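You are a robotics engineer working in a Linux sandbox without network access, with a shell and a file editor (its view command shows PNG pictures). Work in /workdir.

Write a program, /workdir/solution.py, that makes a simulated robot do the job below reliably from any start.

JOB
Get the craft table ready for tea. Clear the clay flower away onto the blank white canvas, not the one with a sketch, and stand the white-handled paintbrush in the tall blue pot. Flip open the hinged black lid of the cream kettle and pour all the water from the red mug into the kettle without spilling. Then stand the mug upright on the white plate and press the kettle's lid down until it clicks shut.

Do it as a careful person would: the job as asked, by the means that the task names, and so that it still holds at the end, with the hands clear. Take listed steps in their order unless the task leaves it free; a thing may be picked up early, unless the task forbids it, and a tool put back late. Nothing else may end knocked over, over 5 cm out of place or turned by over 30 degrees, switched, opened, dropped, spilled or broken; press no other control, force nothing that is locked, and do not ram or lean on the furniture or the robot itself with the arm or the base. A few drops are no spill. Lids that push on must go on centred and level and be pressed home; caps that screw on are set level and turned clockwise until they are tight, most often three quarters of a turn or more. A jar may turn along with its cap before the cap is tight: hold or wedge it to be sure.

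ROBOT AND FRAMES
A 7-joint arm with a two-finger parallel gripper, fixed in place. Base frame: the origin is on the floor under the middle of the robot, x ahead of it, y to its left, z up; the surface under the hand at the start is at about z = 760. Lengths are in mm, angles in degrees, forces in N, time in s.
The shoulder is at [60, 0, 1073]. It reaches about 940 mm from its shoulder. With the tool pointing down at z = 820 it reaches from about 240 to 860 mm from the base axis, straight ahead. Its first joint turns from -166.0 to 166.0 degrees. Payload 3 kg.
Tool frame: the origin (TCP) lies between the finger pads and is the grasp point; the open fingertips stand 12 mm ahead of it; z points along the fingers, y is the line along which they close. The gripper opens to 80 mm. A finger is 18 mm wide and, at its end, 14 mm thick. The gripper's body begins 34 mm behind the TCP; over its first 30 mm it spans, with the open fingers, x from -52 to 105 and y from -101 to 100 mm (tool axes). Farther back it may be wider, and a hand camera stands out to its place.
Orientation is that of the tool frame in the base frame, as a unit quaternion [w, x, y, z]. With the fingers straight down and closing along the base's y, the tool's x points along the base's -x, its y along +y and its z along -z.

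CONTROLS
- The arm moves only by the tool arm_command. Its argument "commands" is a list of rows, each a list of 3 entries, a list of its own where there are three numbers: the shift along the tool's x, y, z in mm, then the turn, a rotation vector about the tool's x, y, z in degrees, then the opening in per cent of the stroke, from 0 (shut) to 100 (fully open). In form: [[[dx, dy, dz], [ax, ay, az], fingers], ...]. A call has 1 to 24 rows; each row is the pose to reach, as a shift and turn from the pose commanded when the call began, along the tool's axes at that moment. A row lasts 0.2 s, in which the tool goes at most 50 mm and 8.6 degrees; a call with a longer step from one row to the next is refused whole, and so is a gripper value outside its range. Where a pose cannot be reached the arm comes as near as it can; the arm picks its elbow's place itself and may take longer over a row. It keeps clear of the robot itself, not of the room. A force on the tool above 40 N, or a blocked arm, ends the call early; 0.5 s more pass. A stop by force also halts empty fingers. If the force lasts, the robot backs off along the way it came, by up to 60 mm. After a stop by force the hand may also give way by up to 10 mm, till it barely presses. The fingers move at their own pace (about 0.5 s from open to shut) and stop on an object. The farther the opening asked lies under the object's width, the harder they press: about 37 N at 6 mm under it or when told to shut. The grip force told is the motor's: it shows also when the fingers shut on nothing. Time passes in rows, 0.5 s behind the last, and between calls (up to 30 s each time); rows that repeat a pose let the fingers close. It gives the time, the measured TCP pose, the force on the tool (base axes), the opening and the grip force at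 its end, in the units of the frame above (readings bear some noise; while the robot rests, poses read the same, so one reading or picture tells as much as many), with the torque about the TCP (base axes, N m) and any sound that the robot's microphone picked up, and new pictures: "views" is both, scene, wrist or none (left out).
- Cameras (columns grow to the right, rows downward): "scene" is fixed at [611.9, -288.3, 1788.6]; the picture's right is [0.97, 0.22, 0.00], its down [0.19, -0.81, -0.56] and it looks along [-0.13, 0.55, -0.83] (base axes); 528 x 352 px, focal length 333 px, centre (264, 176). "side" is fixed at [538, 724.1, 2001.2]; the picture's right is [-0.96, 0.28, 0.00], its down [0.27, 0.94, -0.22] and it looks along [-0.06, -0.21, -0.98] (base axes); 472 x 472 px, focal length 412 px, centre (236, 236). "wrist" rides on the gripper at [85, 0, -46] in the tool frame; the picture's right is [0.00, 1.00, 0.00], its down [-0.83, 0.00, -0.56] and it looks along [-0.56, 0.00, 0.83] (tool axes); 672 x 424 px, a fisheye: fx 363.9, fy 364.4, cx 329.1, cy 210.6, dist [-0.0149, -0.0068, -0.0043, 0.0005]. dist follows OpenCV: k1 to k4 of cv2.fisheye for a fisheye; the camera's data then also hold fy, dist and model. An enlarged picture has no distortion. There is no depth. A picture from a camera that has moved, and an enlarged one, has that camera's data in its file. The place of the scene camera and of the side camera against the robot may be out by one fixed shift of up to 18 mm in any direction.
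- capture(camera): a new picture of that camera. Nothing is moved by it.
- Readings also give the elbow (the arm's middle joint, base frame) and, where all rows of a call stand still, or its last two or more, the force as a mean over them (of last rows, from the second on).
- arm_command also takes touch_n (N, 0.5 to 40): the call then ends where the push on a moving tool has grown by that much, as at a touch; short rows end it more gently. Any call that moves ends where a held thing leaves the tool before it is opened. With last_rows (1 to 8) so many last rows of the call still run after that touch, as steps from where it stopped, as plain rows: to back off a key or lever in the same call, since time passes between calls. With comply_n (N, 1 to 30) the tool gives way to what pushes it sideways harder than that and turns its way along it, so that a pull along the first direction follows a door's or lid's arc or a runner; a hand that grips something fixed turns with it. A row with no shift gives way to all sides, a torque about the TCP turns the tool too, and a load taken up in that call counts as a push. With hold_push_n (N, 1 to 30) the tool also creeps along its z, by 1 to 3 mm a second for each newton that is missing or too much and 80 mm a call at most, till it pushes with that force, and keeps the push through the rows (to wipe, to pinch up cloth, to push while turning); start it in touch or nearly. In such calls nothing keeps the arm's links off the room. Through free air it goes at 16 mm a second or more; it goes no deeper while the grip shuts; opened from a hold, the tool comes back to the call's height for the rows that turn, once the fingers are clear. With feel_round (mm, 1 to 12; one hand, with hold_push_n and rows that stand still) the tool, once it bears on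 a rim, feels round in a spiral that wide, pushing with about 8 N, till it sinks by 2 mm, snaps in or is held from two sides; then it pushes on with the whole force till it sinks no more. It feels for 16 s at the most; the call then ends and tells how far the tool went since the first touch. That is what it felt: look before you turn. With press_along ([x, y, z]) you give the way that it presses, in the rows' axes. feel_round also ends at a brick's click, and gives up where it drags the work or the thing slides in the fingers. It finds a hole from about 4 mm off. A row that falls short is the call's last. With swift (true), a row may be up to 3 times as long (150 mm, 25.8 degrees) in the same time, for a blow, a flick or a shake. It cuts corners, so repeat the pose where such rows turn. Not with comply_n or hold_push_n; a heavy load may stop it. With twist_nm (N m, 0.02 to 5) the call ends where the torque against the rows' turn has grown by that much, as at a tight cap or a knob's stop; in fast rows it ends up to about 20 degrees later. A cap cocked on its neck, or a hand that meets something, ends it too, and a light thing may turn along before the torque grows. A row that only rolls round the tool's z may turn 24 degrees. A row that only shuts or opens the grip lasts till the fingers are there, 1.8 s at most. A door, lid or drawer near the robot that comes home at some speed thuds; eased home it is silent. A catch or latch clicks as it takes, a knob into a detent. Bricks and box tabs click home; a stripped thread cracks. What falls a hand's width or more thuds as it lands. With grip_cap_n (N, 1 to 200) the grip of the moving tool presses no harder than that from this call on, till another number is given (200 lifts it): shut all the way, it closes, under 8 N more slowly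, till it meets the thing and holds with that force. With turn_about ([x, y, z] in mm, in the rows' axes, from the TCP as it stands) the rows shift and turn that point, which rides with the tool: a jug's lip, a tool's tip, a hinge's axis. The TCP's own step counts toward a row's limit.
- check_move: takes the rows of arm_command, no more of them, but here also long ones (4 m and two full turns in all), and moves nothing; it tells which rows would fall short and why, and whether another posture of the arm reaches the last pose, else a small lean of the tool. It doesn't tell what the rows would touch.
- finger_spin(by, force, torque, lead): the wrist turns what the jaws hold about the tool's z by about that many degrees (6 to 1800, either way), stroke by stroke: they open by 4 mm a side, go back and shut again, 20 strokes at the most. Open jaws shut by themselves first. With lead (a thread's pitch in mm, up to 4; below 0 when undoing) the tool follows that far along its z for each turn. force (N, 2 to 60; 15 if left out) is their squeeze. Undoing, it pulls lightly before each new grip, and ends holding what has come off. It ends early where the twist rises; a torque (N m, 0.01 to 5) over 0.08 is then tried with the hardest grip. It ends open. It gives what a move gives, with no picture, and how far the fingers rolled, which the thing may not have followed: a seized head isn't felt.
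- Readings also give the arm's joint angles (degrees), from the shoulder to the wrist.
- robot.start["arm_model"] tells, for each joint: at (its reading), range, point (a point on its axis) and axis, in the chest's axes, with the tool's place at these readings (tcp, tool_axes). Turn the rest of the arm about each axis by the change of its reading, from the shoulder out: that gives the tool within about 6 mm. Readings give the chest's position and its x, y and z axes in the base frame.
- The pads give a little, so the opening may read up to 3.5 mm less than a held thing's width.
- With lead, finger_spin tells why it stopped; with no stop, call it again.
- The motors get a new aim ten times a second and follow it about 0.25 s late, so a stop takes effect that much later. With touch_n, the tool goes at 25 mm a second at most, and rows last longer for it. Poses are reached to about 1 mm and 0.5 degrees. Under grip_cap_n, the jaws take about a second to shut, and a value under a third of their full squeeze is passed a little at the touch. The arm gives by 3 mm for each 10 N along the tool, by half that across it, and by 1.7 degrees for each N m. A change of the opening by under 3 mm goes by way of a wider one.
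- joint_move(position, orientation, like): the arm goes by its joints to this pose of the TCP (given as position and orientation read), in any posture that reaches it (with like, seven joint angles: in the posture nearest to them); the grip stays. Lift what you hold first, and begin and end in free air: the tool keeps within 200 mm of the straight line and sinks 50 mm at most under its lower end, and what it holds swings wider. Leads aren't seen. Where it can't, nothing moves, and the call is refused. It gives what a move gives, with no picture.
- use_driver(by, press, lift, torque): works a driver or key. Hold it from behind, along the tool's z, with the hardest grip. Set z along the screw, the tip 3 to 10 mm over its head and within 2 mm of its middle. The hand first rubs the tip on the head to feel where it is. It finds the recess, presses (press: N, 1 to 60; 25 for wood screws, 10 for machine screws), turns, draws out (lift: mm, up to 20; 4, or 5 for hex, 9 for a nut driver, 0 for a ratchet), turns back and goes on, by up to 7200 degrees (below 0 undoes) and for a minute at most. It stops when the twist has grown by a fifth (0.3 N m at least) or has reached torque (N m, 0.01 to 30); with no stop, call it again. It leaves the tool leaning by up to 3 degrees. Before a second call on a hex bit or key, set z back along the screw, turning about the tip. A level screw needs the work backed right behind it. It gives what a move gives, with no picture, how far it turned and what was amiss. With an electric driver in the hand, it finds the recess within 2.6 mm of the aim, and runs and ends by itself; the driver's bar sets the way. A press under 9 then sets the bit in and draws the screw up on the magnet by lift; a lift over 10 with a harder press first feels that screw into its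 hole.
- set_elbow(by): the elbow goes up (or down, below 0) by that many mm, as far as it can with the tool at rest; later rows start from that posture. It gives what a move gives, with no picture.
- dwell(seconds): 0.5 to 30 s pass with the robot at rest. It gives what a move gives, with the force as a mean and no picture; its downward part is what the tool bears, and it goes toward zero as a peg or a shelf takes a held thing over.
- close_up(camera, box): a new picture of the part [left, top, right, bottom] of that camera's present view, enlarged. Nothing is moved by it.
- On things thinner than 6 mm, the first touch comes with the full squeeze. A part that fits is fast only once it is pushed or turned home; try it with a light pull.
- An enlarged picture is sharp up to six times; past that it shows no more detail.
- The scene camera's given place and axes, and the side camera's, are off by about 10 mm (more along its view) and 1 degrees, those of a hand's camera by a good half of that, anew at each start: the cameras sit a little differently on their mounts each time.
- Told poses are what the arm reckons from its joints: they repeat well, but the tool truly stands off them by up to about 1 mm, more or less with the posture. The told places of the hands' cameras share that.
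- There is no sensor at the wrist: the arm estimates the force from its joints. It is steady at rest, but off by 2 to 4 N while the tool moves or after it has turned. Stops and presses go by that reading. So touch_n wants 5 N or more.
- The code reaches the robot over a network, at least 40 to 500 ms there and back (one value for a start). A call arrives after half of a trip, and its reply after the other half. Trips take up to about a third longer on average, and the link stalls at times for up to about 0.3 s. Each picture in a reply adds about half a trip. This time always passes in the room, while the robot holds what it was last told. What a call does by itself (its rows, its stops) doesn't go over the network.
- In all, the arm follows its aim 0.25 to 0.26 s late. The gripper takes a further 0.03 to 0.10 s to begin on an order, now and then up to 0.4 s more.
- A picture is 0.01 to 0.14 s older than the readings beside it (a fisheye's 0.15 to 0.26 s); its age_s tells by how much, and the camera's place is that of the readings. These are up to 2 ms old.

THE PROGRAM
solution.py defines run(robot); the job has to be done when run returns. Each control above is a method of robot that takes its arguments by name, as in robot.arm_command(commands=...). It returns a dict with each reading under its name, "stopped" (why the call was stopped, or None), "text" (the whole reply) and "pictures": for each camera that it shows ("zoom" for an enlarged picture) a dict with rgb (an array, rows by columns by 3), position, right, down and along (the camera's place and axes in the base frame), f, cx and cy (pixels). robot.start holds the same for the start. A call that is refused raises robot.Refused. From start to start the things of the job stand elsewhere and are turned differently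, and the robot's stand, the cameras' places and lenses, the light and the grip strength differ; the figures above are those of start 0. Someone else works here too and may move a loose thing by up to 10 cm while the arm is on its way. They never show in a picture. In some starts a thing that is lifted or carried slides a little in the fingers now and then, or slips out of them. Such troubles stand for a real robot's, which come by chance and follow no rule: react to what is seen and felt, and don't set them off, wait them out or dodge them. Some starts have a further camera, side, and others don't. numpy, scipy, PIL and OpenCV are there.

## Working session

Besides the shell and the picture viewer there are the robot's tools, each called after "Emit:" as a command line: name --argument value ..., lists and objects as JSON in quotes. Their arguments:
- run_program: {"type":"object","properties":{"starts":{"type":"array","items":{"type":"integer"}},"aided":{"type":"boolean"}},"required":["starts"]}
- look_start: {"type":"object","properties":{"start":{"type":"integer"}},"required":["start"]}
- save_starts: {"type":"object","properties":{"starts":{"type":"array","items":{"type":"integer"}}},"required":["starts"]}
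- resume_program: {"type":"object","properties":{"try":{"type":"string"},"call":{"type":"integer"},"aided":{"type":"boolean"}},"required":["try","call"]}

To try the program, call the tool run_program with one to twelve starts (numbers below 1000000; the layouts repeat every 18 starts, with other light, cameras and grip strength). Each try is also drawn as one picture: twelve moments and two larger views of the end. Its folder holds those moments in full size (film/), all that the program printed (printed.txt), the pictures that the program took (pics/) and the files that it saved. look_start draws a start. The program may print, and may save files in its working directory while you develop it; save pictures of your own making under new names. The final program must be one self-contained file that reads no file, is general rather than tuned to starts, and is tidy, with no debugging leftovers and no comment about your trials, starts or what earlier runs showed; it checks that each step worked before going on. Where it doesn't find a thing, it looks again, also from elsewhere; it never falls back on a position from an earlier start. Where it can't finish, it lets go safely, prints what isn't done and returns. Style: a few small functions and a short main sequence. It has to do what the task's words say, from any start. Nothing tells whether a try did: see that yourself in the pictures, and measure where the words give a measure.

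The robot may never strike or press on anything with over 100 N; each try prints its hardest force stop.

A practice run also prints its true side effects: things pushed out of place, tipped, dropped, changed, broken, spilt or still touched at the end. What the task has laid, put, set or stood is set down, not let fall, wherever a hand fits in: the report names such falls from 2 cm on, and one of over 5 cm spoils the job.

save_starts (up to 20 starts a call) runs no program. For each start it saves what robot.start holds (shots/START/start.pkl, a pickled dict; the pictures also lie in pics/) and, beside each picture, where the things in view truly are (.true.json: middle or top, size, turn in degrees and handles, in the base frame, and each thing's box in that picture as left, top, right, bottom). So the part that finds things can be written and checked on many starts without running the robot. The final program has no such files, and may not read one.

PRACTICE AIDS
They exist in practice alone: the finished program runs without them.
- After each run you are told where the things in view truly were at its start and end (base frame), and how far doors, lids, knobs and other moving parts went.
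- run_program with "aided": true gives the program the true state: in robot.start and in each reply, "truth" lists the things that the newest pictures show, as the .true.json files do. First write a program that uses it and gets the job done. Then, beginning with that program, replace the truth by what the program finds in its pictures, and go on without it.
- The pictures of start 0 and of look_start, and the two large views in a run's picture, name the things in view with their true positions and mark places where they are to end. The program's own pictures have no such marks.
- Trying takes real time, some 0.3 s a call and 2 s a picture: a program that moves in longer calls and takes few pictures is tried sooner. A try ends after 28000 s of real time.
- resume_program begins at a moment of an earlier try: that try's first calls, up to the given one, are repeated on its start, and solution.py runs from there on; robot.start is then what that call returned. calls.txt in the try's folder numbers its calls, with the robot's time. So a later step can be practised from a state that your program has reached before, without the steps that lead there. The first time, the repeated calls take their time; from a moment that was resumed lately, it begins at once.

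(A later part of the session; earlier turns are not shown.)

Emit:
run_program --starts '[126,127,128,129,130,131,132,133,134,135,136,137]'

```text
start 126: the program ran to its end; ended at 668 s after 377 calls; force stops 0; side effects: none; picture: runs/035_start126/film.png
truly, at the start (base frame, mm): clay flower middle [750.0, 281.0, 789.0], turned 180.0 degrees; blank canvas middle [694.0, -23.0, 768.0], turned 2.0 degrees; flat paintbrush middle [616.0, 217.0, 772.0], turned -45.0 degrees; brush pot top [941.0, 11.0, 764.0], turned 115.0 degrees; kettle lid middle [414.0, 349.0, 959.0], turned to -0.0 degrees (shut 0.0, open 82.0); mug middle [304.0, 114.0, 807.0], turned -143.0 degrees; kettle middle [386.0, 350.0, 858.0], turned 180.0 degrees; side plate middle [398.0, 770.0, 770.0], turned -22.0 degrees
truly, at the end (base frame, mm): clay flower middle [672.0, -30.0, 794.0], turned -164.0 degrees; blank canvas middle [695.0, -25.0, 768.0], turned 2.0 degrees; flat paintbrush middle [957.0, -3.0, 845.0], turned -36.0 degrees; brush pot top [941.0, 11.0, 764.0], turned 115.0 degrees; kettle lid middle [415.0, 350.0, 959.0], turned to -0.0 degrees (shut 0.0, open 82.0); mug middle [384.0, 778.0, 814.0], turned 161.0 degrees; kettle middle [387.0, 350.0, 858.0], turned -180.0 degrees; side plate middle [398.0, 770.0, 770.0], turned -22.0 degrees
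truly, parts that move: kettle lid turns from 0 (shut) to 82 (open) degrees: -0 at the start, -0 to 82 on the way, -0 at the end; kettle switch turns from 0 (shut) to 14 (open) degrees: -0 at the start, -0 to -0 on the way, 0 at the end; silver bottle flip lid turns from 0 (shut) to 150 (open) degrees: -0 at the start, -0 to -0 on the way, -0 at the end; ivory bottle flip lid turns from 0 (shut) to 150 (open) degrees: -0 at the start, -0 to -0 on the way, -0 at the end; dryer switch turns from -10 (shut) to 10 (open) degrees: -10 at the start, -10 to -10 on the way, -10 at the end; dryer heat dial turns from -50 (shut) to 50 (open) degrees: -50 at the start, -50 to -50 on the way, -50 at the end; stone taupe bottle flip lid turns from 0 (shut) to 150 (open) degrees: -0 at the start, -0 to -0 on the way, -0 at the end; slate grey bottle flip lid turns from 0 (shut) to 150 (open) degrees: 0 at the start, 0 to 0 on the way, 0 at the end

start 127: the program ran to its end; ended at 781 s after 398 calls; force stops 0; side effects: none; picture: runs/035_start127/film.png
truly, at the start (base frame, mm): clay flower middle [699.0, 381.0, 789.0], turned -180.0 degrees; blank canvas middle [694.0, 51.0, 768.0], turned -91.0 degrees; flat paintbrush middle [587.0, 343.0, 772.0], turned -101.0 degrees; brush pot top [903.0, 101.0, 764.0], turned -7.0 degrees; kettle lid middle [364.0, 449.0, 959.0], turned to -0.0 degrees (shut 0.0, open 82.0); mug middle [343.0, 248.0, 807.0], turned -64.0 degrees; kettle middle [336.0, 450.0, 858.0], turned -180.0 degrees; side plate middle [400.0, 754.0, 770.0], turned 47.0 degrees
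truly, at the end (base frame, mm): clay flower middle [672.0, 45.0, 794.0], turned -151.0 degrees; blank canvas middle [694.0, 51.0, 768.0], turned -91.0 degrees; flat paintbrush middle [920.0, 88.0, 845.0], turned -32.0 degrees; brush pot top [903.0, 101.0, 764.0], turned -7.0 degrees; kettle lid middle [364.0, 449.0, 959.0], turned to -0.0 degrees (shut 0.0, open 82.0); mug middle [397.0, 750.0, 814.0], turned -169.0 degrees; kettle middle [336.0, 450.0, 858.0], turned 180.0 degrees; side plate middle [400.0, 754.0, 770.0], turned 47.0 degrees
truly, parts that move: kettle lid turns from 0 (shut) to 82 (open) degrees: -0 at the start, -0 to 82 on the way, -0 at the end; kettle switch turns from 0 (shut) to 14 (open) degrees: -0 at the start, -0 to -0 on the way, 0 at the end; silver bottle flip lid turns from 0 (shut) to 150 (open) degrees: -0 at the start, -0 to -0 on the way, -0 at the end; dryer switch turns from -10 (shut) to 10 (open) degrees: -10 at the start, -10 to -10 on the way, -10 at the end; dryer heat dial turns from -50 (shut) to 50 (open) degrees: -50 at the start, -50 to -50 on the way, -50 at the end; ivory bottle flip lid turns from 0 (shut) to 150 (open) degrees: -0 at the start, -0 to -0 on the way, -0 at the end; stone taupe bottle flip lid turns from 0 (shut) to 150 (open) degrees: -0 at the start, -0 to -0 on the way, -0 at the end; slate grey bottle flip lid turns from 0 (shut) to 150 (open) degrees: 0 at the start, 0 to 0 on the way, 0 at the end

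start 128: the program ran to its end; ended at 642 s after 378 calls; force stops 0; side effects: none; picture: runs/035_start128/film.png
truly, at the start (base frame, mm): clay flower middle [750.0, 381.0, 789.0], turned 180.0 degrees; blank canvas middle [725.0, 30.0, 768.0], turned -102.0 degrees; flat paintbrush middle [611.0, 362.0, 772.0], turned 51.0 degrees; brush pot top [890.0, 74.0, 764.0], turned 48.0 degrees; kettle lid middle [393.0, 418.0, 959.0], turned to -0.0 degrees (shut 0.0, open 82.0); mug middle [480.0, 183.0, 807.0], turned -106.0 degrees; kettle middle [393.0, 446.0, 858.0], turned 93.0 degrees; side plate middle [474.0, 725.0, 770.0], turned -63.0 degrees
truly, at the end (base frame, mm): clay flower middle [702.0, 26.0, 794.0], turned 165.0 degrees; blank canvas middle [725.0, 30.0, 768.0], turned -102.0 degrees; flat paintbrush middle [902.0, 56.0, 845.0], turned -50.0 degrees; brush pot top [890.0, 74.0, 764.0], turned 48.0 degrees; kettle lid middle [394.0, 416.0, 959.0], turned to -0.0 degrees (shut 0.0, open 82.0); mug middle [460.0, 723.0, 814.0], turned 178.0 degrees; kettle middle [394.0, 444.0, 858.0], turned 91.0 degrees; side plate middle [474.0, 725.0, 770.0], turned -63.0 degrees
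truly, parts that move: kettle lid turns from 0 (shut) to 82 (open) degrees: -0 at the start, -0 to 81.9 on the way, -0 at the end; kettle switch turns from 0 (shut) to 14 (open) degrees: -0 at the start, -0 to -0 on the way, 0 at the end; silver bottle flip lid turns from 0 (shut) to 150 (open) degrees: -0 at the start, -0 to -0 on the way, -0 at the end; dryer switch turns from -10 (shut) to 10 (open) degrees: -10 at the start, -10 to -10 on the way, -10 at the end; dryer heat dial turns from -50 (shut) to 50 (open) degrees: -50 at the start, -50 to -50 on the way, -50 at the end; ivory bottle flip lid turns from 0 (shut) to 150 (open) degrees: -0 at the start, -0 to -0 on the way, -0 at the end; stone taupe bottle flip lid turns from 0 (shut) to 150 (open) degrees: -0 at the start, -0 to -0 on the way, -0 at the end; slate grey bottle flip lid turns from 0 (shut) to 150 (open) degrees: 0 at the start, 0 to 0 on the way, 0 at the end

start 129: the program ran to its end; ended at 665 s after 362 calls; force stops 0; side effects: none; picture: runs/035_start129/film.png
truly, at the start (base frame, mm): clay flower middle [699.0, 381.0, 789.0], turned -180.0 degrees; blank canvas middle [613.0, 62.0, 768.0], turned -87.0 degrees; flat paintbrush middle [607.0, 307.0, 772.0], turned 95.0 degrees; brush pot top [901.0, 86.0, 764.0], turned 74.0 degrees; kettle lid middle [423.0, 409.0, 959.0], turned to -0.0 degrees (shut 0.0, open 82.0); mug middle [343.0, 59.0, 807.0], turned -113.0 degrees; kettle middle [403.0, 390.0, 858.0], turned -136.0 degrees; side plate middle [424.0, 736.0, 770.0], turned -151.0 degrees
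truly, at the end (base frame, mm): clay flower middle [591.0, 65.0, 794.0], turned 106.0 degrees; blank canvas middle [613.0, 62.0, 768.0], turned -86.0 degrees; flat paintbrush middle [916.0, 71.0, 845.0], turned -48.0 degrees; brush pot top [901.0, 86.0, 764.0], turned 74.0 degrees; kettle lid middle [424.0, 413.0, 959.0], turned to -0.0 degrees (shut 0.0, open 82.0); mug middle [409.0, 740.0, 814.0], turned 175.0 degrees; kettle middle [405.0, 393.0, 858.0], turned -132.0 degrees; side plate middle [424.0, 736.0, 770.0], turned -151.0 degrees
truly, parts that move: kettle lid turns from 0 (shut) to 82 (open) degrees: -0 at the start, -0 to 82 on the way, -0 at the end; kettle switch turns from 0 (shut) to 14 (open) degrees: -0 at the start, -0 to -0 on the way, 0 at the end; silver bottle flip lid turns from 0 (shut) to 150 (open) degrees: -0 at the start, -0 to -0 on the way, -0 at the end; dryer switch turns from -10 (shut) to 10 (open) degrees: -10 at the start, -10 to -10 on the way, -10 at the end; dryer heat dial turns from -50 (shut) to 50 (open) degrees: -50 at the start, -50 to -50 on the way, -50 at the end; ivory bottle flip lid turns from 0 (shut) to 150 (open) degrees: -0 at the start, -0 to -0 on the way, -0 at the end; stone taupe bottle flip lid turns from 0 (shut) to 150 (open) degrees: -0 at the start, -0 to -0 on the way, -0 at the end; slate grey bottle flip lid turns from 0 (shut) to 150 (open) degrees: 0 at the start, 0 to 0 on the way, 0 at the end

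start 130: the program ran to its end; ended at 766 s after 378 calls; force stops 0; side effects: none; picture: runs/035_start130/film.png
truly, at the start (base frame, mm): clay flower middle [699.0, 331.0, 789.0], turned -180.0 degrees; blank canvas middle [676.0, -15.0, 768.0], turned 166.0 degrees; flat paintbrush middle [532.0, 286.0, 772.0], turned -96.0 degrees; brush pot top [958.0, 5.0, 764.0], turned 98.0 degrees; kettle lid middle [329.0, 359.0, 959.0], turned to -0.0 degrees (shut 0.0, open 82.0); mug middle [359.0, 107.0, 807.0], turned -161.0 degrees; kettle middle [337.0, 332.0, 858.0], turned -71.0 degrees; side plate middle [407.0, 656.0, 770.0], turned -165.0 degrees
truly, at the end (base frame, mm): clay flower middle [654.0, -18.0, 794.0], turned -150.0 degrees; blank canvas middle [676.0, -15.0, 768.0], turned 166.0 degrees; flat paintbrush middle [940.0, 25.0, 852.0], turned 130.0 degrees; brush pot top [958.0, 5.0, 764.0], turned 98.0 degrees; kettle lid middle [329.0, 361.0, 959.0], turned to -0.0 degrees (shut 0.0, open 82.0); mug middle [391.0, 658.0, 814.0], turned -168.0 degrees; kettle middle [337.0, 334.0, 858.0], turned -72.0 degrees; side plate middle [407.0, 656.0, 770.0], turned -165.0 degrees
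truly, parts that move: kettle lid turns from 0 (shut) to 82 (open) degrees: -0 at the start, -0 to 82 on the way, -0 at the end; silver bottle flip lid turns from 0 (shut) to 150 (open) degrees: -0 at the start, -0 to -0 on the way, -0 at the end; dryer switch turns from -10 (shut) to 10 (open) degrees: -10 at the start, -10 to -10 on the way, -10 at the end; ivory bottle flip lid turns from 0 (shut) to 150 (open) degrees: -0 at the start, -0 to -0 on the way, -0 at the end; dryer heat dial turns from -50 (shut) to 50 (open) degrees: -50 at the start, -50 to -50 on the way, -50 at the end; stone taupe bottle flip lid turns from 0 (shut) to 150 (open) degrees: -0 at the start, -0 to -0 on the way, -0 at the end; kettle switch turns from 0 (shut) to 14 (open) degrees: -0 at the start, -0 to -0 on the way, 0 at the end; raw sienna bottle flip lid turns from 0 (shut) to 150 (open) degrees: 0 at the start, 0 to 0 on the way, 0 at the end

start 131: the program ran to its end; ended at 647 s after 400 calls; force stops 0; side effects: none; picture: runs/035_start131/film.png
truly, at the start (base frame, mm): clay flower middle [699.0, 331.0, 789.0], turned -180.0 degrees; blank canvas middle [683.0, -5.0, 768.0], turned 6.0 degrees; flat paintbrush middle [555.0, 203.0, 772.0], turned 62.0 degrees; brush pot top [967.0, 34.0, 764.0], turned 115.0 degrees; kettle lid middle [343.0, 424.0, 959.0], turned to -0.0 degrees (shut 0.0, open 82.0); mug middle [379.0, 83.0, 807.0], turned -173.0 degrees; kettle middle [315.0, 418.0, 858.0], turned -168.0 degrees; side plate middle [320.0, 779.0, 770.0], turned -46.0 degrees
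truly, at the end (base frame, mm): clay flower middle [660.0, -8.0, 794.0], turned -165.0 degrees; blank canvas middle [683.0, -5.0, 768.0], turned 6.0 degrees; flat paintbrush middle [966.0, 35.0, 857.0], turned 26.0 degrees; brush pot top [967.0, 34.0, 764.0], turned 115.0 degrees; kettle lid middle [342.0, 424.0, 959.0], turned to -0.0 degrees (shut 0.0, open 82.0); mug middle [307.0, 791.0, 814.0], turned 146.0 degrees; kettle middle [315.0, 419.0, 858.0], turned -169.0 degrees; side plate middle [320.0, 779.0, 770.0], turned -46.0 degrees
truly, parts that move: kettle lid turns from 0 (shut) to 82 (open) degrees: -0 at the start, -0 to 82 on the way, -0 at the end; kettle switch turns from 0 (shut) to 14 (open) degrees: -0 at the start, -0 to -0 on the way, 0 at the end; silver bottle flip lid turns from 0 (shut) to 150 (open) degrees: -0 at the start, -0 to -0 on the way, -0 at the end; dryer switch turns from -10 (shut) to 10 (open) degrees: -10 at the start, -10 to -10 on the way, -10 at the end; ivory bottle flip lid turns from 0 (shut) to 150 (open) degrees: -0 at the start, -0 to -0 on the way, -0 at the end; dryer heat dial turns from -50 (shut) to 50 (open) degrees: -50 at the start, -50 to -50 on the way, -50 at the end; stone taupe bottle flip lid turns from 0 (shut) to 150 (open) degrees: -0 at the start, -0 to -0 on the way, -0 at the end; slate grey bottle flip lid turns from 0 (shut) to 150 (open) degrees: 0 at the start, 0 to 0 on the way, 0 at the end

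start 132: the program ran to its end; ended at 745 s after 399 calls; force stops 0; side effects: none; picture: runs/035_start132/film.png
truly, at the start (base frame, mm): clay flower middle [700.0, 381.0, 789.0], turned 180.0 degrees; blank canvas middle [670.0, 34.0, 768.0], turned 73.0 degrees; flat paintbrush middle [583.0, 305.0, 772.0], turned -1.0 degrees; brush pot top [924.0, 96.0, 764.0], turned 149.0 degrees; kettle lid middle [364.0, 449.0, 959.0], turned to -0.0 degrees (shut 0.0, open 82.0); mug middle [329.0, 66.0, 807.0], turned 172.0 degrees; kettle middle [336.0, 450.0, 858.0], turned 180.0 degrees; side plate middle [316.0, 755.0, 770.0], turned 14.0 degrees
truly, at the end (base frame, mm): clay flower middle [646.0, 28.0, 794.0], turned -149.0 degrees; blank canvas middle [670.0, 34.0, 768.0], turned 73.0 degrees; flat paintbrush middle [942.0, 85.0, 845.0], turned -33.0 degrees; brush pot top [924.0, 96.0, 764.0], turned 149.0 degrees; kettle lid middle [364.0, 450.0, 959.0], turned to -0.0 degrees (shut 0.0, open 82.0); mug middle [299.0, 761.0, 814.0], turned 175.0 degrees; kettle middle [336.0, 450.0, 858.0], turned 180.0 degrees; side plate middle [316.0, 755.0, 770.0], turned 14.0 degrees
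truly, parts that move: kettle lid turns from 0 (shut) to 82 (open) degrees: -0 at the start, -0 to 82 on the way, -0 at the end; kettle switch turns from 0 (shut) to 14 (open) degrees: -0 at the start, -0 to -0 on the way, 0 at the end; silver bottle flip lid turns from 0 (shut) to 150 (open) degrees: -0 at the start, -0 to -0 on the way, -0 at the end; dryer switch turns from -10 (shut) to 10 (open) degrees: -10 at the start, -10 to -10 on the way, -10 at the end; dryer heat dial turns from -50 (shut) to 50 (open) degrees: -50 at the start, -50 to -50 on the way, -50 at the end; ivory bottle flip lid turns from 0 (shut) to 150 (open) degrees: -0 at the start, -0 to -0 on the way, -0 at the end; stone taupe bottle flip lid turns from 0 (shut) to 150 (open) degrees: -0 at the start, -0 to -0 on the way, -0 at the end; slate grey bottle flip lid turns from 0 (shut) to 150 (open) degrees: 0 at the start, 0 to 0 on the way, 0 at the end

start 133: the program ran to its end; ended at 745 s after 378 calls; force stops 0; side effects: none; picture: runs/035_start133/film.png
truly, at the start (base frame, mm): clay flower middle [699.0, 231.0, 789.0], turned 180.0 degrees; blank canvas middle [671.0, -108.0, 768.0], turned -146.0 degrees; flat paintbrush middle [543.0, 259.0, 772.0], turned -72.0 degrees; brush pot top [945.0, -92.0, 764.0], turned -125.0 degrees; kettle lid middle [281.0, 306.0, 959.0], turned to -0.0 degrees (shut 0.0, open 82.0); mug middle [454.0, 79.0, 807.0], turned 152.0 degrees; kettle middle [308.0, 308.0, 858.0], turned 5.0 degrees; side plate middle [430.0, 612.0, 770.0], turned -108.0 degrees
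truly, at the end (base frame, mm): clay flower middle [647.0, -109.0, 794.0], turned -165.0 degrees; blank canvas middle [671.0, -108.0, 768.0], turned -146.0 degrees; flat paintbrush middle [966.0, -92.0, 845.0], turned 1.0 degrees; brush pot top [945.0, -92.0, 764.0], turned -125.0 degrees; kettle lid middle [281.0, 305.0, 959.0], turned to -0.0 degrees (shut 0.0, open 82.0); mug middle [434.0, 628.0, 814.0], turned 85.0 degrees; kettle middle [309.0, 307.0, 858.0], turned 5.0 degrees; side plate middle [430.0, 612.0, 770.0], turned -108.0 degrees
truly, parts that move: kettle lid turns from 0 (shut) to 82 (open) degrees: -0 at the start, -0 to 82 on the way, -0 at the end; silver bottle flip lid turns from 0 (shut) to 150 (open) degrees: -0 at the start, -0 to -0 on the way, -0 at the end; ivory bottle flip lid turns from 0 (shut) to 150 (open) degrees: -0 at the start, -0 to -0 on the way, -0 at the end; stone taupe bottle flip lid turns from 0 (shut) to 150 (open) degrees: -0 at the start, -0 to -0 on the way, -0 at the end; dryer switch turns from -10 (shut) to 10 (open) degrees: -10 at the start, -10 to -10 on the way, -10 at the end; dryer heat dial turns from -50 (shut) to 50 (open) degrees: -50 at the start, -50 to -50 on the way, -50 at the end; kettle switch turns from 0 (shut) to 14 (open) degrees: -0 at the start, -0 to -0 on the way, 0 at the end; slate grey bottle flip lid turns from 0 (shut) to 150 (open) degrees: 0 at the start, 0 to 0 on the way, 0 at the end

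start 134: the program ran to its end; ended at 720 s after 377 calls; force stops 0; side effects: none; picture: runs/035_start134/film.png
truly, at the start (base frame, mm): clay flower middle [750.0, 281.0, 789.0], turned 180.0 degrees; blank canvas middle [724.0, -56.0, 768.0], turned 110.0 degrees; flat paintbrush middle [612.0, 431.0, 772.0], turned 58.0 degrees; kettle lid middle [406.0, 386.0, 959.0], turned to -0.0 degrees (shut 0.0, open 82.0); mug middle [308.0, 155.0, 807.0], turned -66.0 degrees; kettle middle [396.0, 412.0, 858.0], turned 112.0 degrees; side plate middle [472.0, 786.0, 770.0], turned -169.0 degrees; kettle switch middle [476.0, 471.0, 782.0], turned to -0.0 degrees (shut 0.0, open 14.0)
truly, at the end (base frame, mm): clay flower middle [703.0, -63.0, 794.0], turned 165.0 degrees; blank canvas middle [724.0, -56.0, 768.0], turned 110.0 degrees; flat paintbrush middle [950.0, 8.0, 845.0], turned -53.0 degrees; brush pot top [938.0, 25.0, 764.0], turned 83.0 degrees; kettle lid middle [407.0, 382.0, 959.0], turned to -0.0 degrees (shut 0.0, open 82.0); mug middle [459.0, 779.0, 814.0], turned -164.0 degrees; kettle middle [398.0, 409.0, 858.0], turned 110.0 degrees; side plate middle [472.0, 786.0, 770.0], turned -169.0 degrees
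truly, parts that move: kettle lid turns from 0 (shut) to 82 (open) degrees: -0 at the start, -0 to 82 on the way, -0 at the end; kettle switch turns from 0 (shut) to 14 (open) degrees: -0 at the start, -0 to -0 on the way, 0 at the end; silver bottle flip lid turns from 0 (shut) to 150 (open) degrees: -0 at the start, -0 to -0 on the way, -0 at the end; ivory bottle flip lid turns from 0 (shut) to 150 (open) degrees: -0 at the start, -0 to -0 on the way, -0 at the end; dryer switch turns from -10 (shut) to 10 (open) degrees: -10 at the start, -10 to -10 on the way, -10 at the end; dryer heat dial turns from -50 (shut) to 50 (open) degrees: -50 at the start, -50 to -50 on the way, -50 at the end; stone taupe bottle flip lid turns from 0 (shut) to 150 (open) degrees: -0 at the start, -0 to -0 on the way, -0 at the end; raw sienna bottle flip lid turns from 0 (shut) to 150 (open) degrees: 0 at the start, 0 to 0 on the way, 0 at the end

start 135: the program ran to its end; ended at 1202 s after 686 calls; force stops 0; side effects: mug tipped; mug was dropped, not set down; picture: runs/035_start135/film.png
truly, at the start (base frame, mm): clay flower middle [749.0, 331.0, 789.0], turned -180.0 degrees; blank canvas middle [710.0, 1.0, 768.0], turned 147.0 degrees; flat paintbrush middle [617.0, 247.0, 772.0], turned 133.0 degrees; brush pot top [948.0, 11.0, 764.0], turned -6.0 degrees; kettle lid middle [378.0, 370.0, 959.0], turned to -0.0 degrees (shut 0.0, open 82.0); mug middle [504.0, 95.0, 807.0], turned -79.0 degrees; kettle middle [374.0, 398.0, 858.0], turned 99.0 degrees; side plate middle [412.0, 729.0, 770.0], turned 73.0 degrees
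truly, at the end (base frame, mm): clay flower middle [686.0, 2.0, 794.0], turned 165.0 degrees; blank canvas middle [710.0, 1.0, 768.0], turned 147.0 degrees; flat paintbrush middle [967.0, 1.0, 845.0], turned -37.0 degrees; brush pot top [948.0, 11.0, 764.0], turned -6.0 degrees; kettle lid middle [369.0, 419.0, 1016.0], turned to 81.8 degrees (shut 0.0, open 82.0); mug middle [392.0, 540.0, 791.0], turned -55.0 degrees; kettle middle [373.0, 398.0, 858.0], turned 100.0 degrees; side plate middle [412.0, 729.0, 770.0], turned 73.0 degrees
truly, parts that move: kettle lid turns from 0 (shut) to 82 (open) degrees: -0 at the start, -0 to 82 on the way, 81.8 at the end; kettle switch turns from 0 (shut) to 14 (open) degrees: -0 at the start, -0 to -0 on the way, 0 at the end; silver bottle flip lid turns from 0 (shut) to 150 (open) degrees: -0 at the start, -0 to -0 on the way, -0 at the end; dryer switch turns from -10 (shut) to 10 (open) degrees: -10 at the start, -10 to -10 on the way, -10 at the end; dryer heat dial turns from -50 (shut) to 50 (open) degrees: -50 at the start, -50 to -50 on the way, -50 at the end; stone taupe bottle flip lid turns from 0 (shut) to 150 (open) degrees: -0 at the start, -0 to -0 on the way, -0 at the end; ivory bottle flip lid turns from 0 (shut) to 150 (open) degrees: -0 at the start, -0 to -0 on the way, -0 at the end; slate grey bottle flip lid turns from 0 (shut) to 150 (open) degrees: 0 at the start, 0 to 0 on the way, 0 at the end
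Setback while trying to pour the water from the red mug into the kettle: what is held has turned in the fingers
Setback while trying to stand the mug on the white plate: what is held has turned in the fingers
Setback while trying to stand the mug on the white plate: stopped in row 6: the held thing left the tool; the commanded pose is now the measured one
Setback while trying to stand the mug on the white plate: the mug is nowhere to be seen
Setback while trying to stand the mug on the white plate: the mug is nowhere to be seen
Not done: stand the mug on the white plate; press the kettle's lid shut

start 136: the program ran to its end; ended at 670 s after 375 calls; force stops 0; side effects: none; picture: runs/035_start136/film.png
truly, at the start (base frame, mm): clay flower middle [699.0, 231.0, 789.0], turned 180.0 degrees; blank canvas middle [704.0, -94.0, 768.0], turned 7.0 degrees; flat paintbrush middle [569.0, 147.0, 772.0], turned 142.0 degrees; brush pot top [966.0, -21.0, 764.0], turned -172.0 degrees; kettle lid middle [317.0, 185.0, 959.0], turned to -0.0 degrees (shut 0.0, open 82.0); mug middle [462.0, -25.0, 807.0], turned 33.0 degrees; kettle middle [296.0, 203.0, 858.0], turned 141.0 degrees; side plate middle [305.0, 569.0, 770.0], turned 171.0 degrees; red paint dish middle [450.0, -180.0, 773.0], turned 180.0 degrees
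truly, at the end (base frame, mm): clay flower middle [682.0, -101.0, 794.0], turned -150.0 degrees; blank canvas middle [704.0, -94.0, 768.0], turned 7.0 degrees; flat paintbrush middle [982.0, -35.0, 845.0], turned -37.0 degrees; brush pot top [966.0, -21.0, 764.0], turned -172.0 degrees; kettle lid middle [318.0, 185.0, 959.0], turned to -0.0 degrees (shut 0.0, open 82.0); mug middle [324.0, 570.0, 814.0], turned -2.0 degrees; kettle middle [296.0, 202.0, 858.0], turned 142.0 degrees; side plate middle [305.0, 569.0, 770.0], turned 171.0 degrees
truly, parts that move: kettle lid turns from 0 (shut) to 82 (open) degrees: -0 at the start, -0 to 82 on the way, -0 at the end; kettle switch turns from 0 (shut) to 14 (open) degrees: -0 at the start, -0 to -0 on the way, 0 at the end; silver bottle flip lid turns from 0 (shut) to 150 (open) degrees: -0 at the start, -0 to -0 on the way, -0 at the end; ivory bottle flip lid turns from 0 (shut) to 150 (open) degrees: -0 at the start, -0 to -0 on the way, -0 at the end; stone taupe bottle flip lid turns from 0 (shut) to 150 (open) degrees: -0 at the start, -0 to -0 on the way, -0 at the end; dryer switch turns from -10 (shut) to 10 (open) degrees: -10 at the start, -10 to -10 on the way, -10 at the end; dryer heat dial turns from -50 (shut) to 50 (open) degrees: -50 at the start, -50 to -50 on the way, -50 at the end; slate grey bottle flip lid turns from 0 (shut) to 150 (open) degrees: 0 at the start, 0 to 0 on the way, 0 at the end
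Setback while trying to stand the white-handled paintbrush in the blue pot: the arm did not get into a fit posture

start 137: the program ran to its end; ended at 681 s after 398 calls; force stops 0; side effects: none; picture: runs/035_start137/film.png
truly, at the start (base frame, mm): clay flower middle [749.0, 481.0, 789.0], turned -180.0 degrees; blank canvas middle [745.0, 171.0, 768.0], turned 9.0 degrees; flat paintbrush middle [588.0, 393.0, 772.0], turned 76.0 degrees; brush pot top [938.0, 165.0, 764.0], turned 116.0 degrees; kettle lid middle [330.0, 562.0, 959.0], turned to -0.0 degrees (shut 0.0, open 82.0); mug middle [293.0, 241.0, 807.0], turned -83.0 degrees; kettle middle [358.0, 560.0, 858.0], turned -4.0 degrees; side plate middle [432.0, 807.0, 770.0], turned -34.0 degrees; kettle switch middle [376.0, 462.0, 782.0], turned to -0.0 degrees (shut 0.0, open 14.0)
truly, at the end (base frame, mm): clay flower middle [722.0, 174.0, 794.0], turned 150.0 degrees; blank canvas middle [745.0, 171.0, 768.0], turned 9.0 degrees; flat paintbrush middle [955.0, 152.0, 845.0], turned -33.0 degrees; brush pot top [938.0, 165.0, 764.0], turned 116.0 degrees; kettle lid middle [330.0, 564.0, 959.0], turned to -0.0 degrees (shut 0.0, open 82.0); mug middle [399.0, 817.0, 814.0], turned 148.0 degrees; kettle middle [358.0, 561.0, 858.0], turned -5.0 degrees; side plate middle [432.0, 807.0, 770.0], turned -34.0 degrees
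truly, parts that move: kettle lid turns from 0 (shut) to 82 (open) degrees: -0 at the start, -0 to 81.9 on the way, -0 at the end; kettle switch turns from 0 (shut) to 14 (open) degrees: -0 at the start, -0 to -0 on the way, 0 at the end; dryer switch turns from -10 (shut) to 10 (open) degrees: -10 at the start, -10 to -10 on the way, -10 at the end; dryer heat dial turns from -50 (shut) to 50 (open) degrees: -50 at the start, -50 to -50 on the way, -50 at the end; silver bottle flip lid turns from 0 (shut) to 150 (open) degrees: -0 at the start, -0 to -0 on the way, -0 at the end; ivory bottle flip lid turns from 0 (shut) to 150 (open) degrees: -0 at the start, -0 to -0 on the way, -0 at the end; stone taupe bottle flip lid turns from 0 (shut) to 150 (open) degrees: -0 at the start, -0 to -0 on the way, -0 at the end
```

View /workdir/runs/035_start135/film.png

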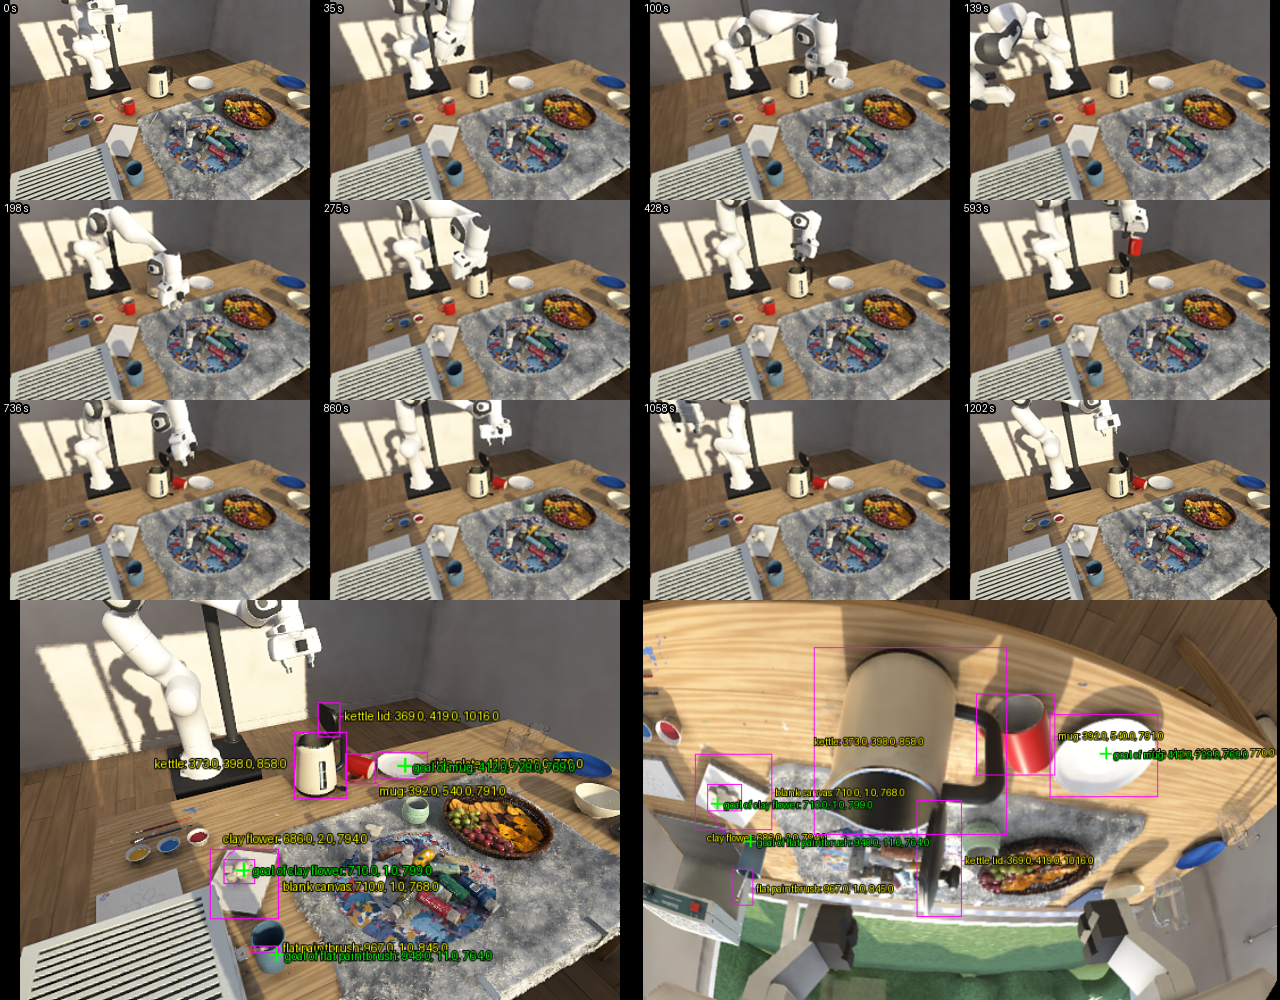

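```bash
cd /workdir; ls runs/035_start135 runs/035_start135/pics | head -150 | tr '\n' ' '; echo; sed -n 225,345p runs/035_start135/calls.txt | cut -c1-170
```

```text
runs/035_start135: calls.txt film film.png pics printed.txt solution.py  runs/035_start135/pics: 000_scene.json 000_scene.png 000_side.json 000_side.png 000_wrist.json 000_wrist.png 006_wrist.json 006_wrist.png 011_wrist.json 011_wrist.png 016_wrist.json 016_wrist.png 021_wrist.json 021_wrist.png 026_wrist.json 026_wrist.png 031_wrist.json 031_wrist.png 036_wrist.json 036_wrist.png 041_wrist.json 041_wrist.png 046_wrist.json 046_wrist.png 051_wrist.json 051_wrist.png 056_wrist.json 056_wrist.png 065_wrist.json 065_wrist.png 069_wrist.json 069_wrist.png 073_wrist.json 073_wrist.png 076_wrist.json 076_wrist.png 085_wrist.json 085_wrist.png 088_wrist.json 088_wrist.png 092_wrist.json 092_wrist.png 095_wrist.json 095_wrist.png 103_wrist.json 103_wrist.png 106_wrist.json 106_wrist.png 110_wrist.json 110_wrist.png 113_wrist.json 113_wrist.png 122_wrist.json 122_wrist.png 125_wrist.json 125_wrist.png 133_wrist.json 133_wrist.png 140_wrist.json 140_wrist.png 144_wrist.json 144_wrist.png 152_wrist.json 152_wrist.png 159_wrist.json 159_wrist.png 162_wrist.json 162_wrist.png 165_wrist.json 165_wrist.png 169_wrist.json 169_wrist.png 175_wrist.json 175_wrist.png 179_wrist.json 179_wrist.png 182_wrist.json 182_wrist.png 185_wrist.json 185_wrist.png 194_wrist.json 194_wrist.png 197_wrist.json 197_wrist.png 205_wrist.json 205_wrist.png 214_wrist.json 214_wrist.png 217_wrist.json 217_wrist.png 221_wrist.json 221_wrist.png 231_wrist.json 231_wrist.png 234_wrist.json 234_wrist.png 237_wrist.json 237_wrist.png 240_wrist.json 240_wrist.png 247_wrist.json 247_wrist.png 250_wrist.json 250_wrist.png 253_wrist.json 253_wrist.png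 256_wrist.json 256_wrist.png 264_wrist.json 264_wrist.png 280_wrist.json 280_wrist.png 283_wrist.json 283_wrist.png 287_wrist.json 287_wrist.png 290_wrist.json 290_wrist.png 296_wrist.json 296_wrist.png 299_wrist.json 299_wrist.png 303_wrist.json 303_wrist.png 306_wrist.json 306_wrist.png 312_wrist.json 312_wrist.png 315_wrist.json 315_wrist.png 319_wrist.json 319_wrist.png 322_wrist.json 322_wrist.png 330_wrist.json 330_wrist.png 333_wrist.json 333_wrist.png 340_wrist.json 340_wrist.png 350_wrist.json 
225 410.1 s capture
226 412.4 s arm_command
227 418.1 s arm_command
228 420.4 s arm_command
229 423.2 s arm_command
230 424.5 s arm_command
231 428.4 s arm_command
232 432.3 s arm_command
233 434.2 s arm_command
234 436.3 s arm_command
235 437.5 s set_elbow
236 439.8 s arm_command
237 441.9 s joint_move
238 443.2 s arm_command
239 444.7 s dwell
240 445.1 s capture
241 447.2 s arm_command
242 448.6 s dwell
243 449.0 s capture
244 451.1 s arm_command
245 452.5 s dwell
246 452.9 s capture
247 455.0 s arm_command
248 456.4 s dwell
249 456.9 s capture
250 460.3 s set_elbow
251 462.2 s arm_command
252 464.6 s joint_move
253 467.7 s arm_command
254 469.1 s dwell
255 469.5 s capture
256 471.4 s arm_command
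257 472.8 s dwell
258 473.3 s capture
259 475.4 s arm_command
260 476.8 s dwell
261 477.2 s capture
262 479.3 s arm_command
263 480.7 s dwell
264 481.1 s capture
265 483.4 s set_elbow
266 485.8 s arm_command
267 489.1 s joint_move
268 491.2 s arm_command
269 492.6 s dwell
270 493.0 s capture
271 495.7 s arm_command
272 497.1 s dwell
273 497.5 s capture
274 499.6 s arm_command
275 501.0 s dwell
276 501.4 s capture
277 503.5 s arm_command
278 504.9 s dwell
279 505.3 s capture
280 509.1 s arm_command
281 534.5 s set_elbow
282 536.4 s arm_command
283 540.2 s joint_move
284 542.9 s arm_command
285 544.3 s dwell
286 544.7 s capture
287 547.8 s arm_command
288 549.2 s dwell
289 549.6 s capture
290 551.2 s arm_command
291 552.9 s arm_command
292 556.4 s arm_command
293 557.7 s arm_command
294 559.2 s arm_command
295 560.6 s dwell
296 561.0 s capture
297 563.2 s arm_command
298 567.3 s arm_command
299 568.5 s set_elbow
300 572.9 s arm_command
301 576.4 s arm_command
302 579.9 s arm_command
303 581.8 s arm_command
304 583.2 s dwell
305 583.6 s capture
306 585.7 s arm_command
307 587.0 s arm_command
308 588.3 s set_elbow
309 591.1 s arm_command
310 593.0 s arm_command
311 594.9 s arm_command
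312 596.3 s dwell
313 596.7 s capture
314 600.5 s arm_command
315 603.7 s arm_command
316 606.7 s arm_command
317 610.6 s arm_command
318 614.5 s arm_command
319 618.2 s arm_command
320 622.1 s dwell
321 623.5 s dwell
322 623.9 s capture
323 627.2 s arm_command
324 630.7 s arm_command
325 634.2 s arm_command
326 635.5 s set_elbow
327 642.2 s arm_command
328 645.8 s joint_move
329 648.5 s arm_command
330 649.8 s dwell
331 650.2 s capture
332 652.3 s arm_command
333 653.5 s arm_command
334 654.8 s set_elbow
335 662.5 s arm_command
336 664.0 s arm_command
337 665.5 s arm_command
338 667.2 s arm_command
339 668.4 s set_elbow
340 671.0 s arm_command
341 672.9 s joint_move
342 674.8 s arm_command
343 676.2 s dwell
344 676.7 s capture
345 678.6 s arm_command
```

```bash
cd /workdir && ls runs/035_start135/pics | grep png | sed -n 68,82p | tr '\n' ' '; python - <<'E'
import cv2,glob,numpy as np
fs=[f for f in sorted(glob.glob('runs/035_start135/pics/*_wrist.png')) if 333<=int(f.split('/')[-1][:3])<=395][:6]
print(fs)
im=[cv2.putText(cv2.imread(f),f[-13:-10],(10,30),0,1,(0,255,255),2) for f in fs]
cv2.imwrite('v/a.png',np.vstack([np.hstack(im[i:i+2]) for i in (0,2,4)]))
E
```

```text
330_wrist.png 333_wrist.png 340_wrist.png 350_wrist.png 359_wrist.png 368_wrist.png 378_wrist.png 392_wrist.png 395_wrist.png 398_wrist.png 401_wrist.png 408_wrist.png 411_wrist.png 414_wrist.png 417_wrist.png ['runs/035_start135/pics/333_wrist.png', 'runs/035_start135/pics/340_wrist.png', 'runs/035_start135/pics/350_wrist.png', 'runs/035_start135/pics/359_wrist.png', 'runs/035_start135/pics/368_wrist.png', 'runs/035_start135/pics/378_wrist.png']
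```

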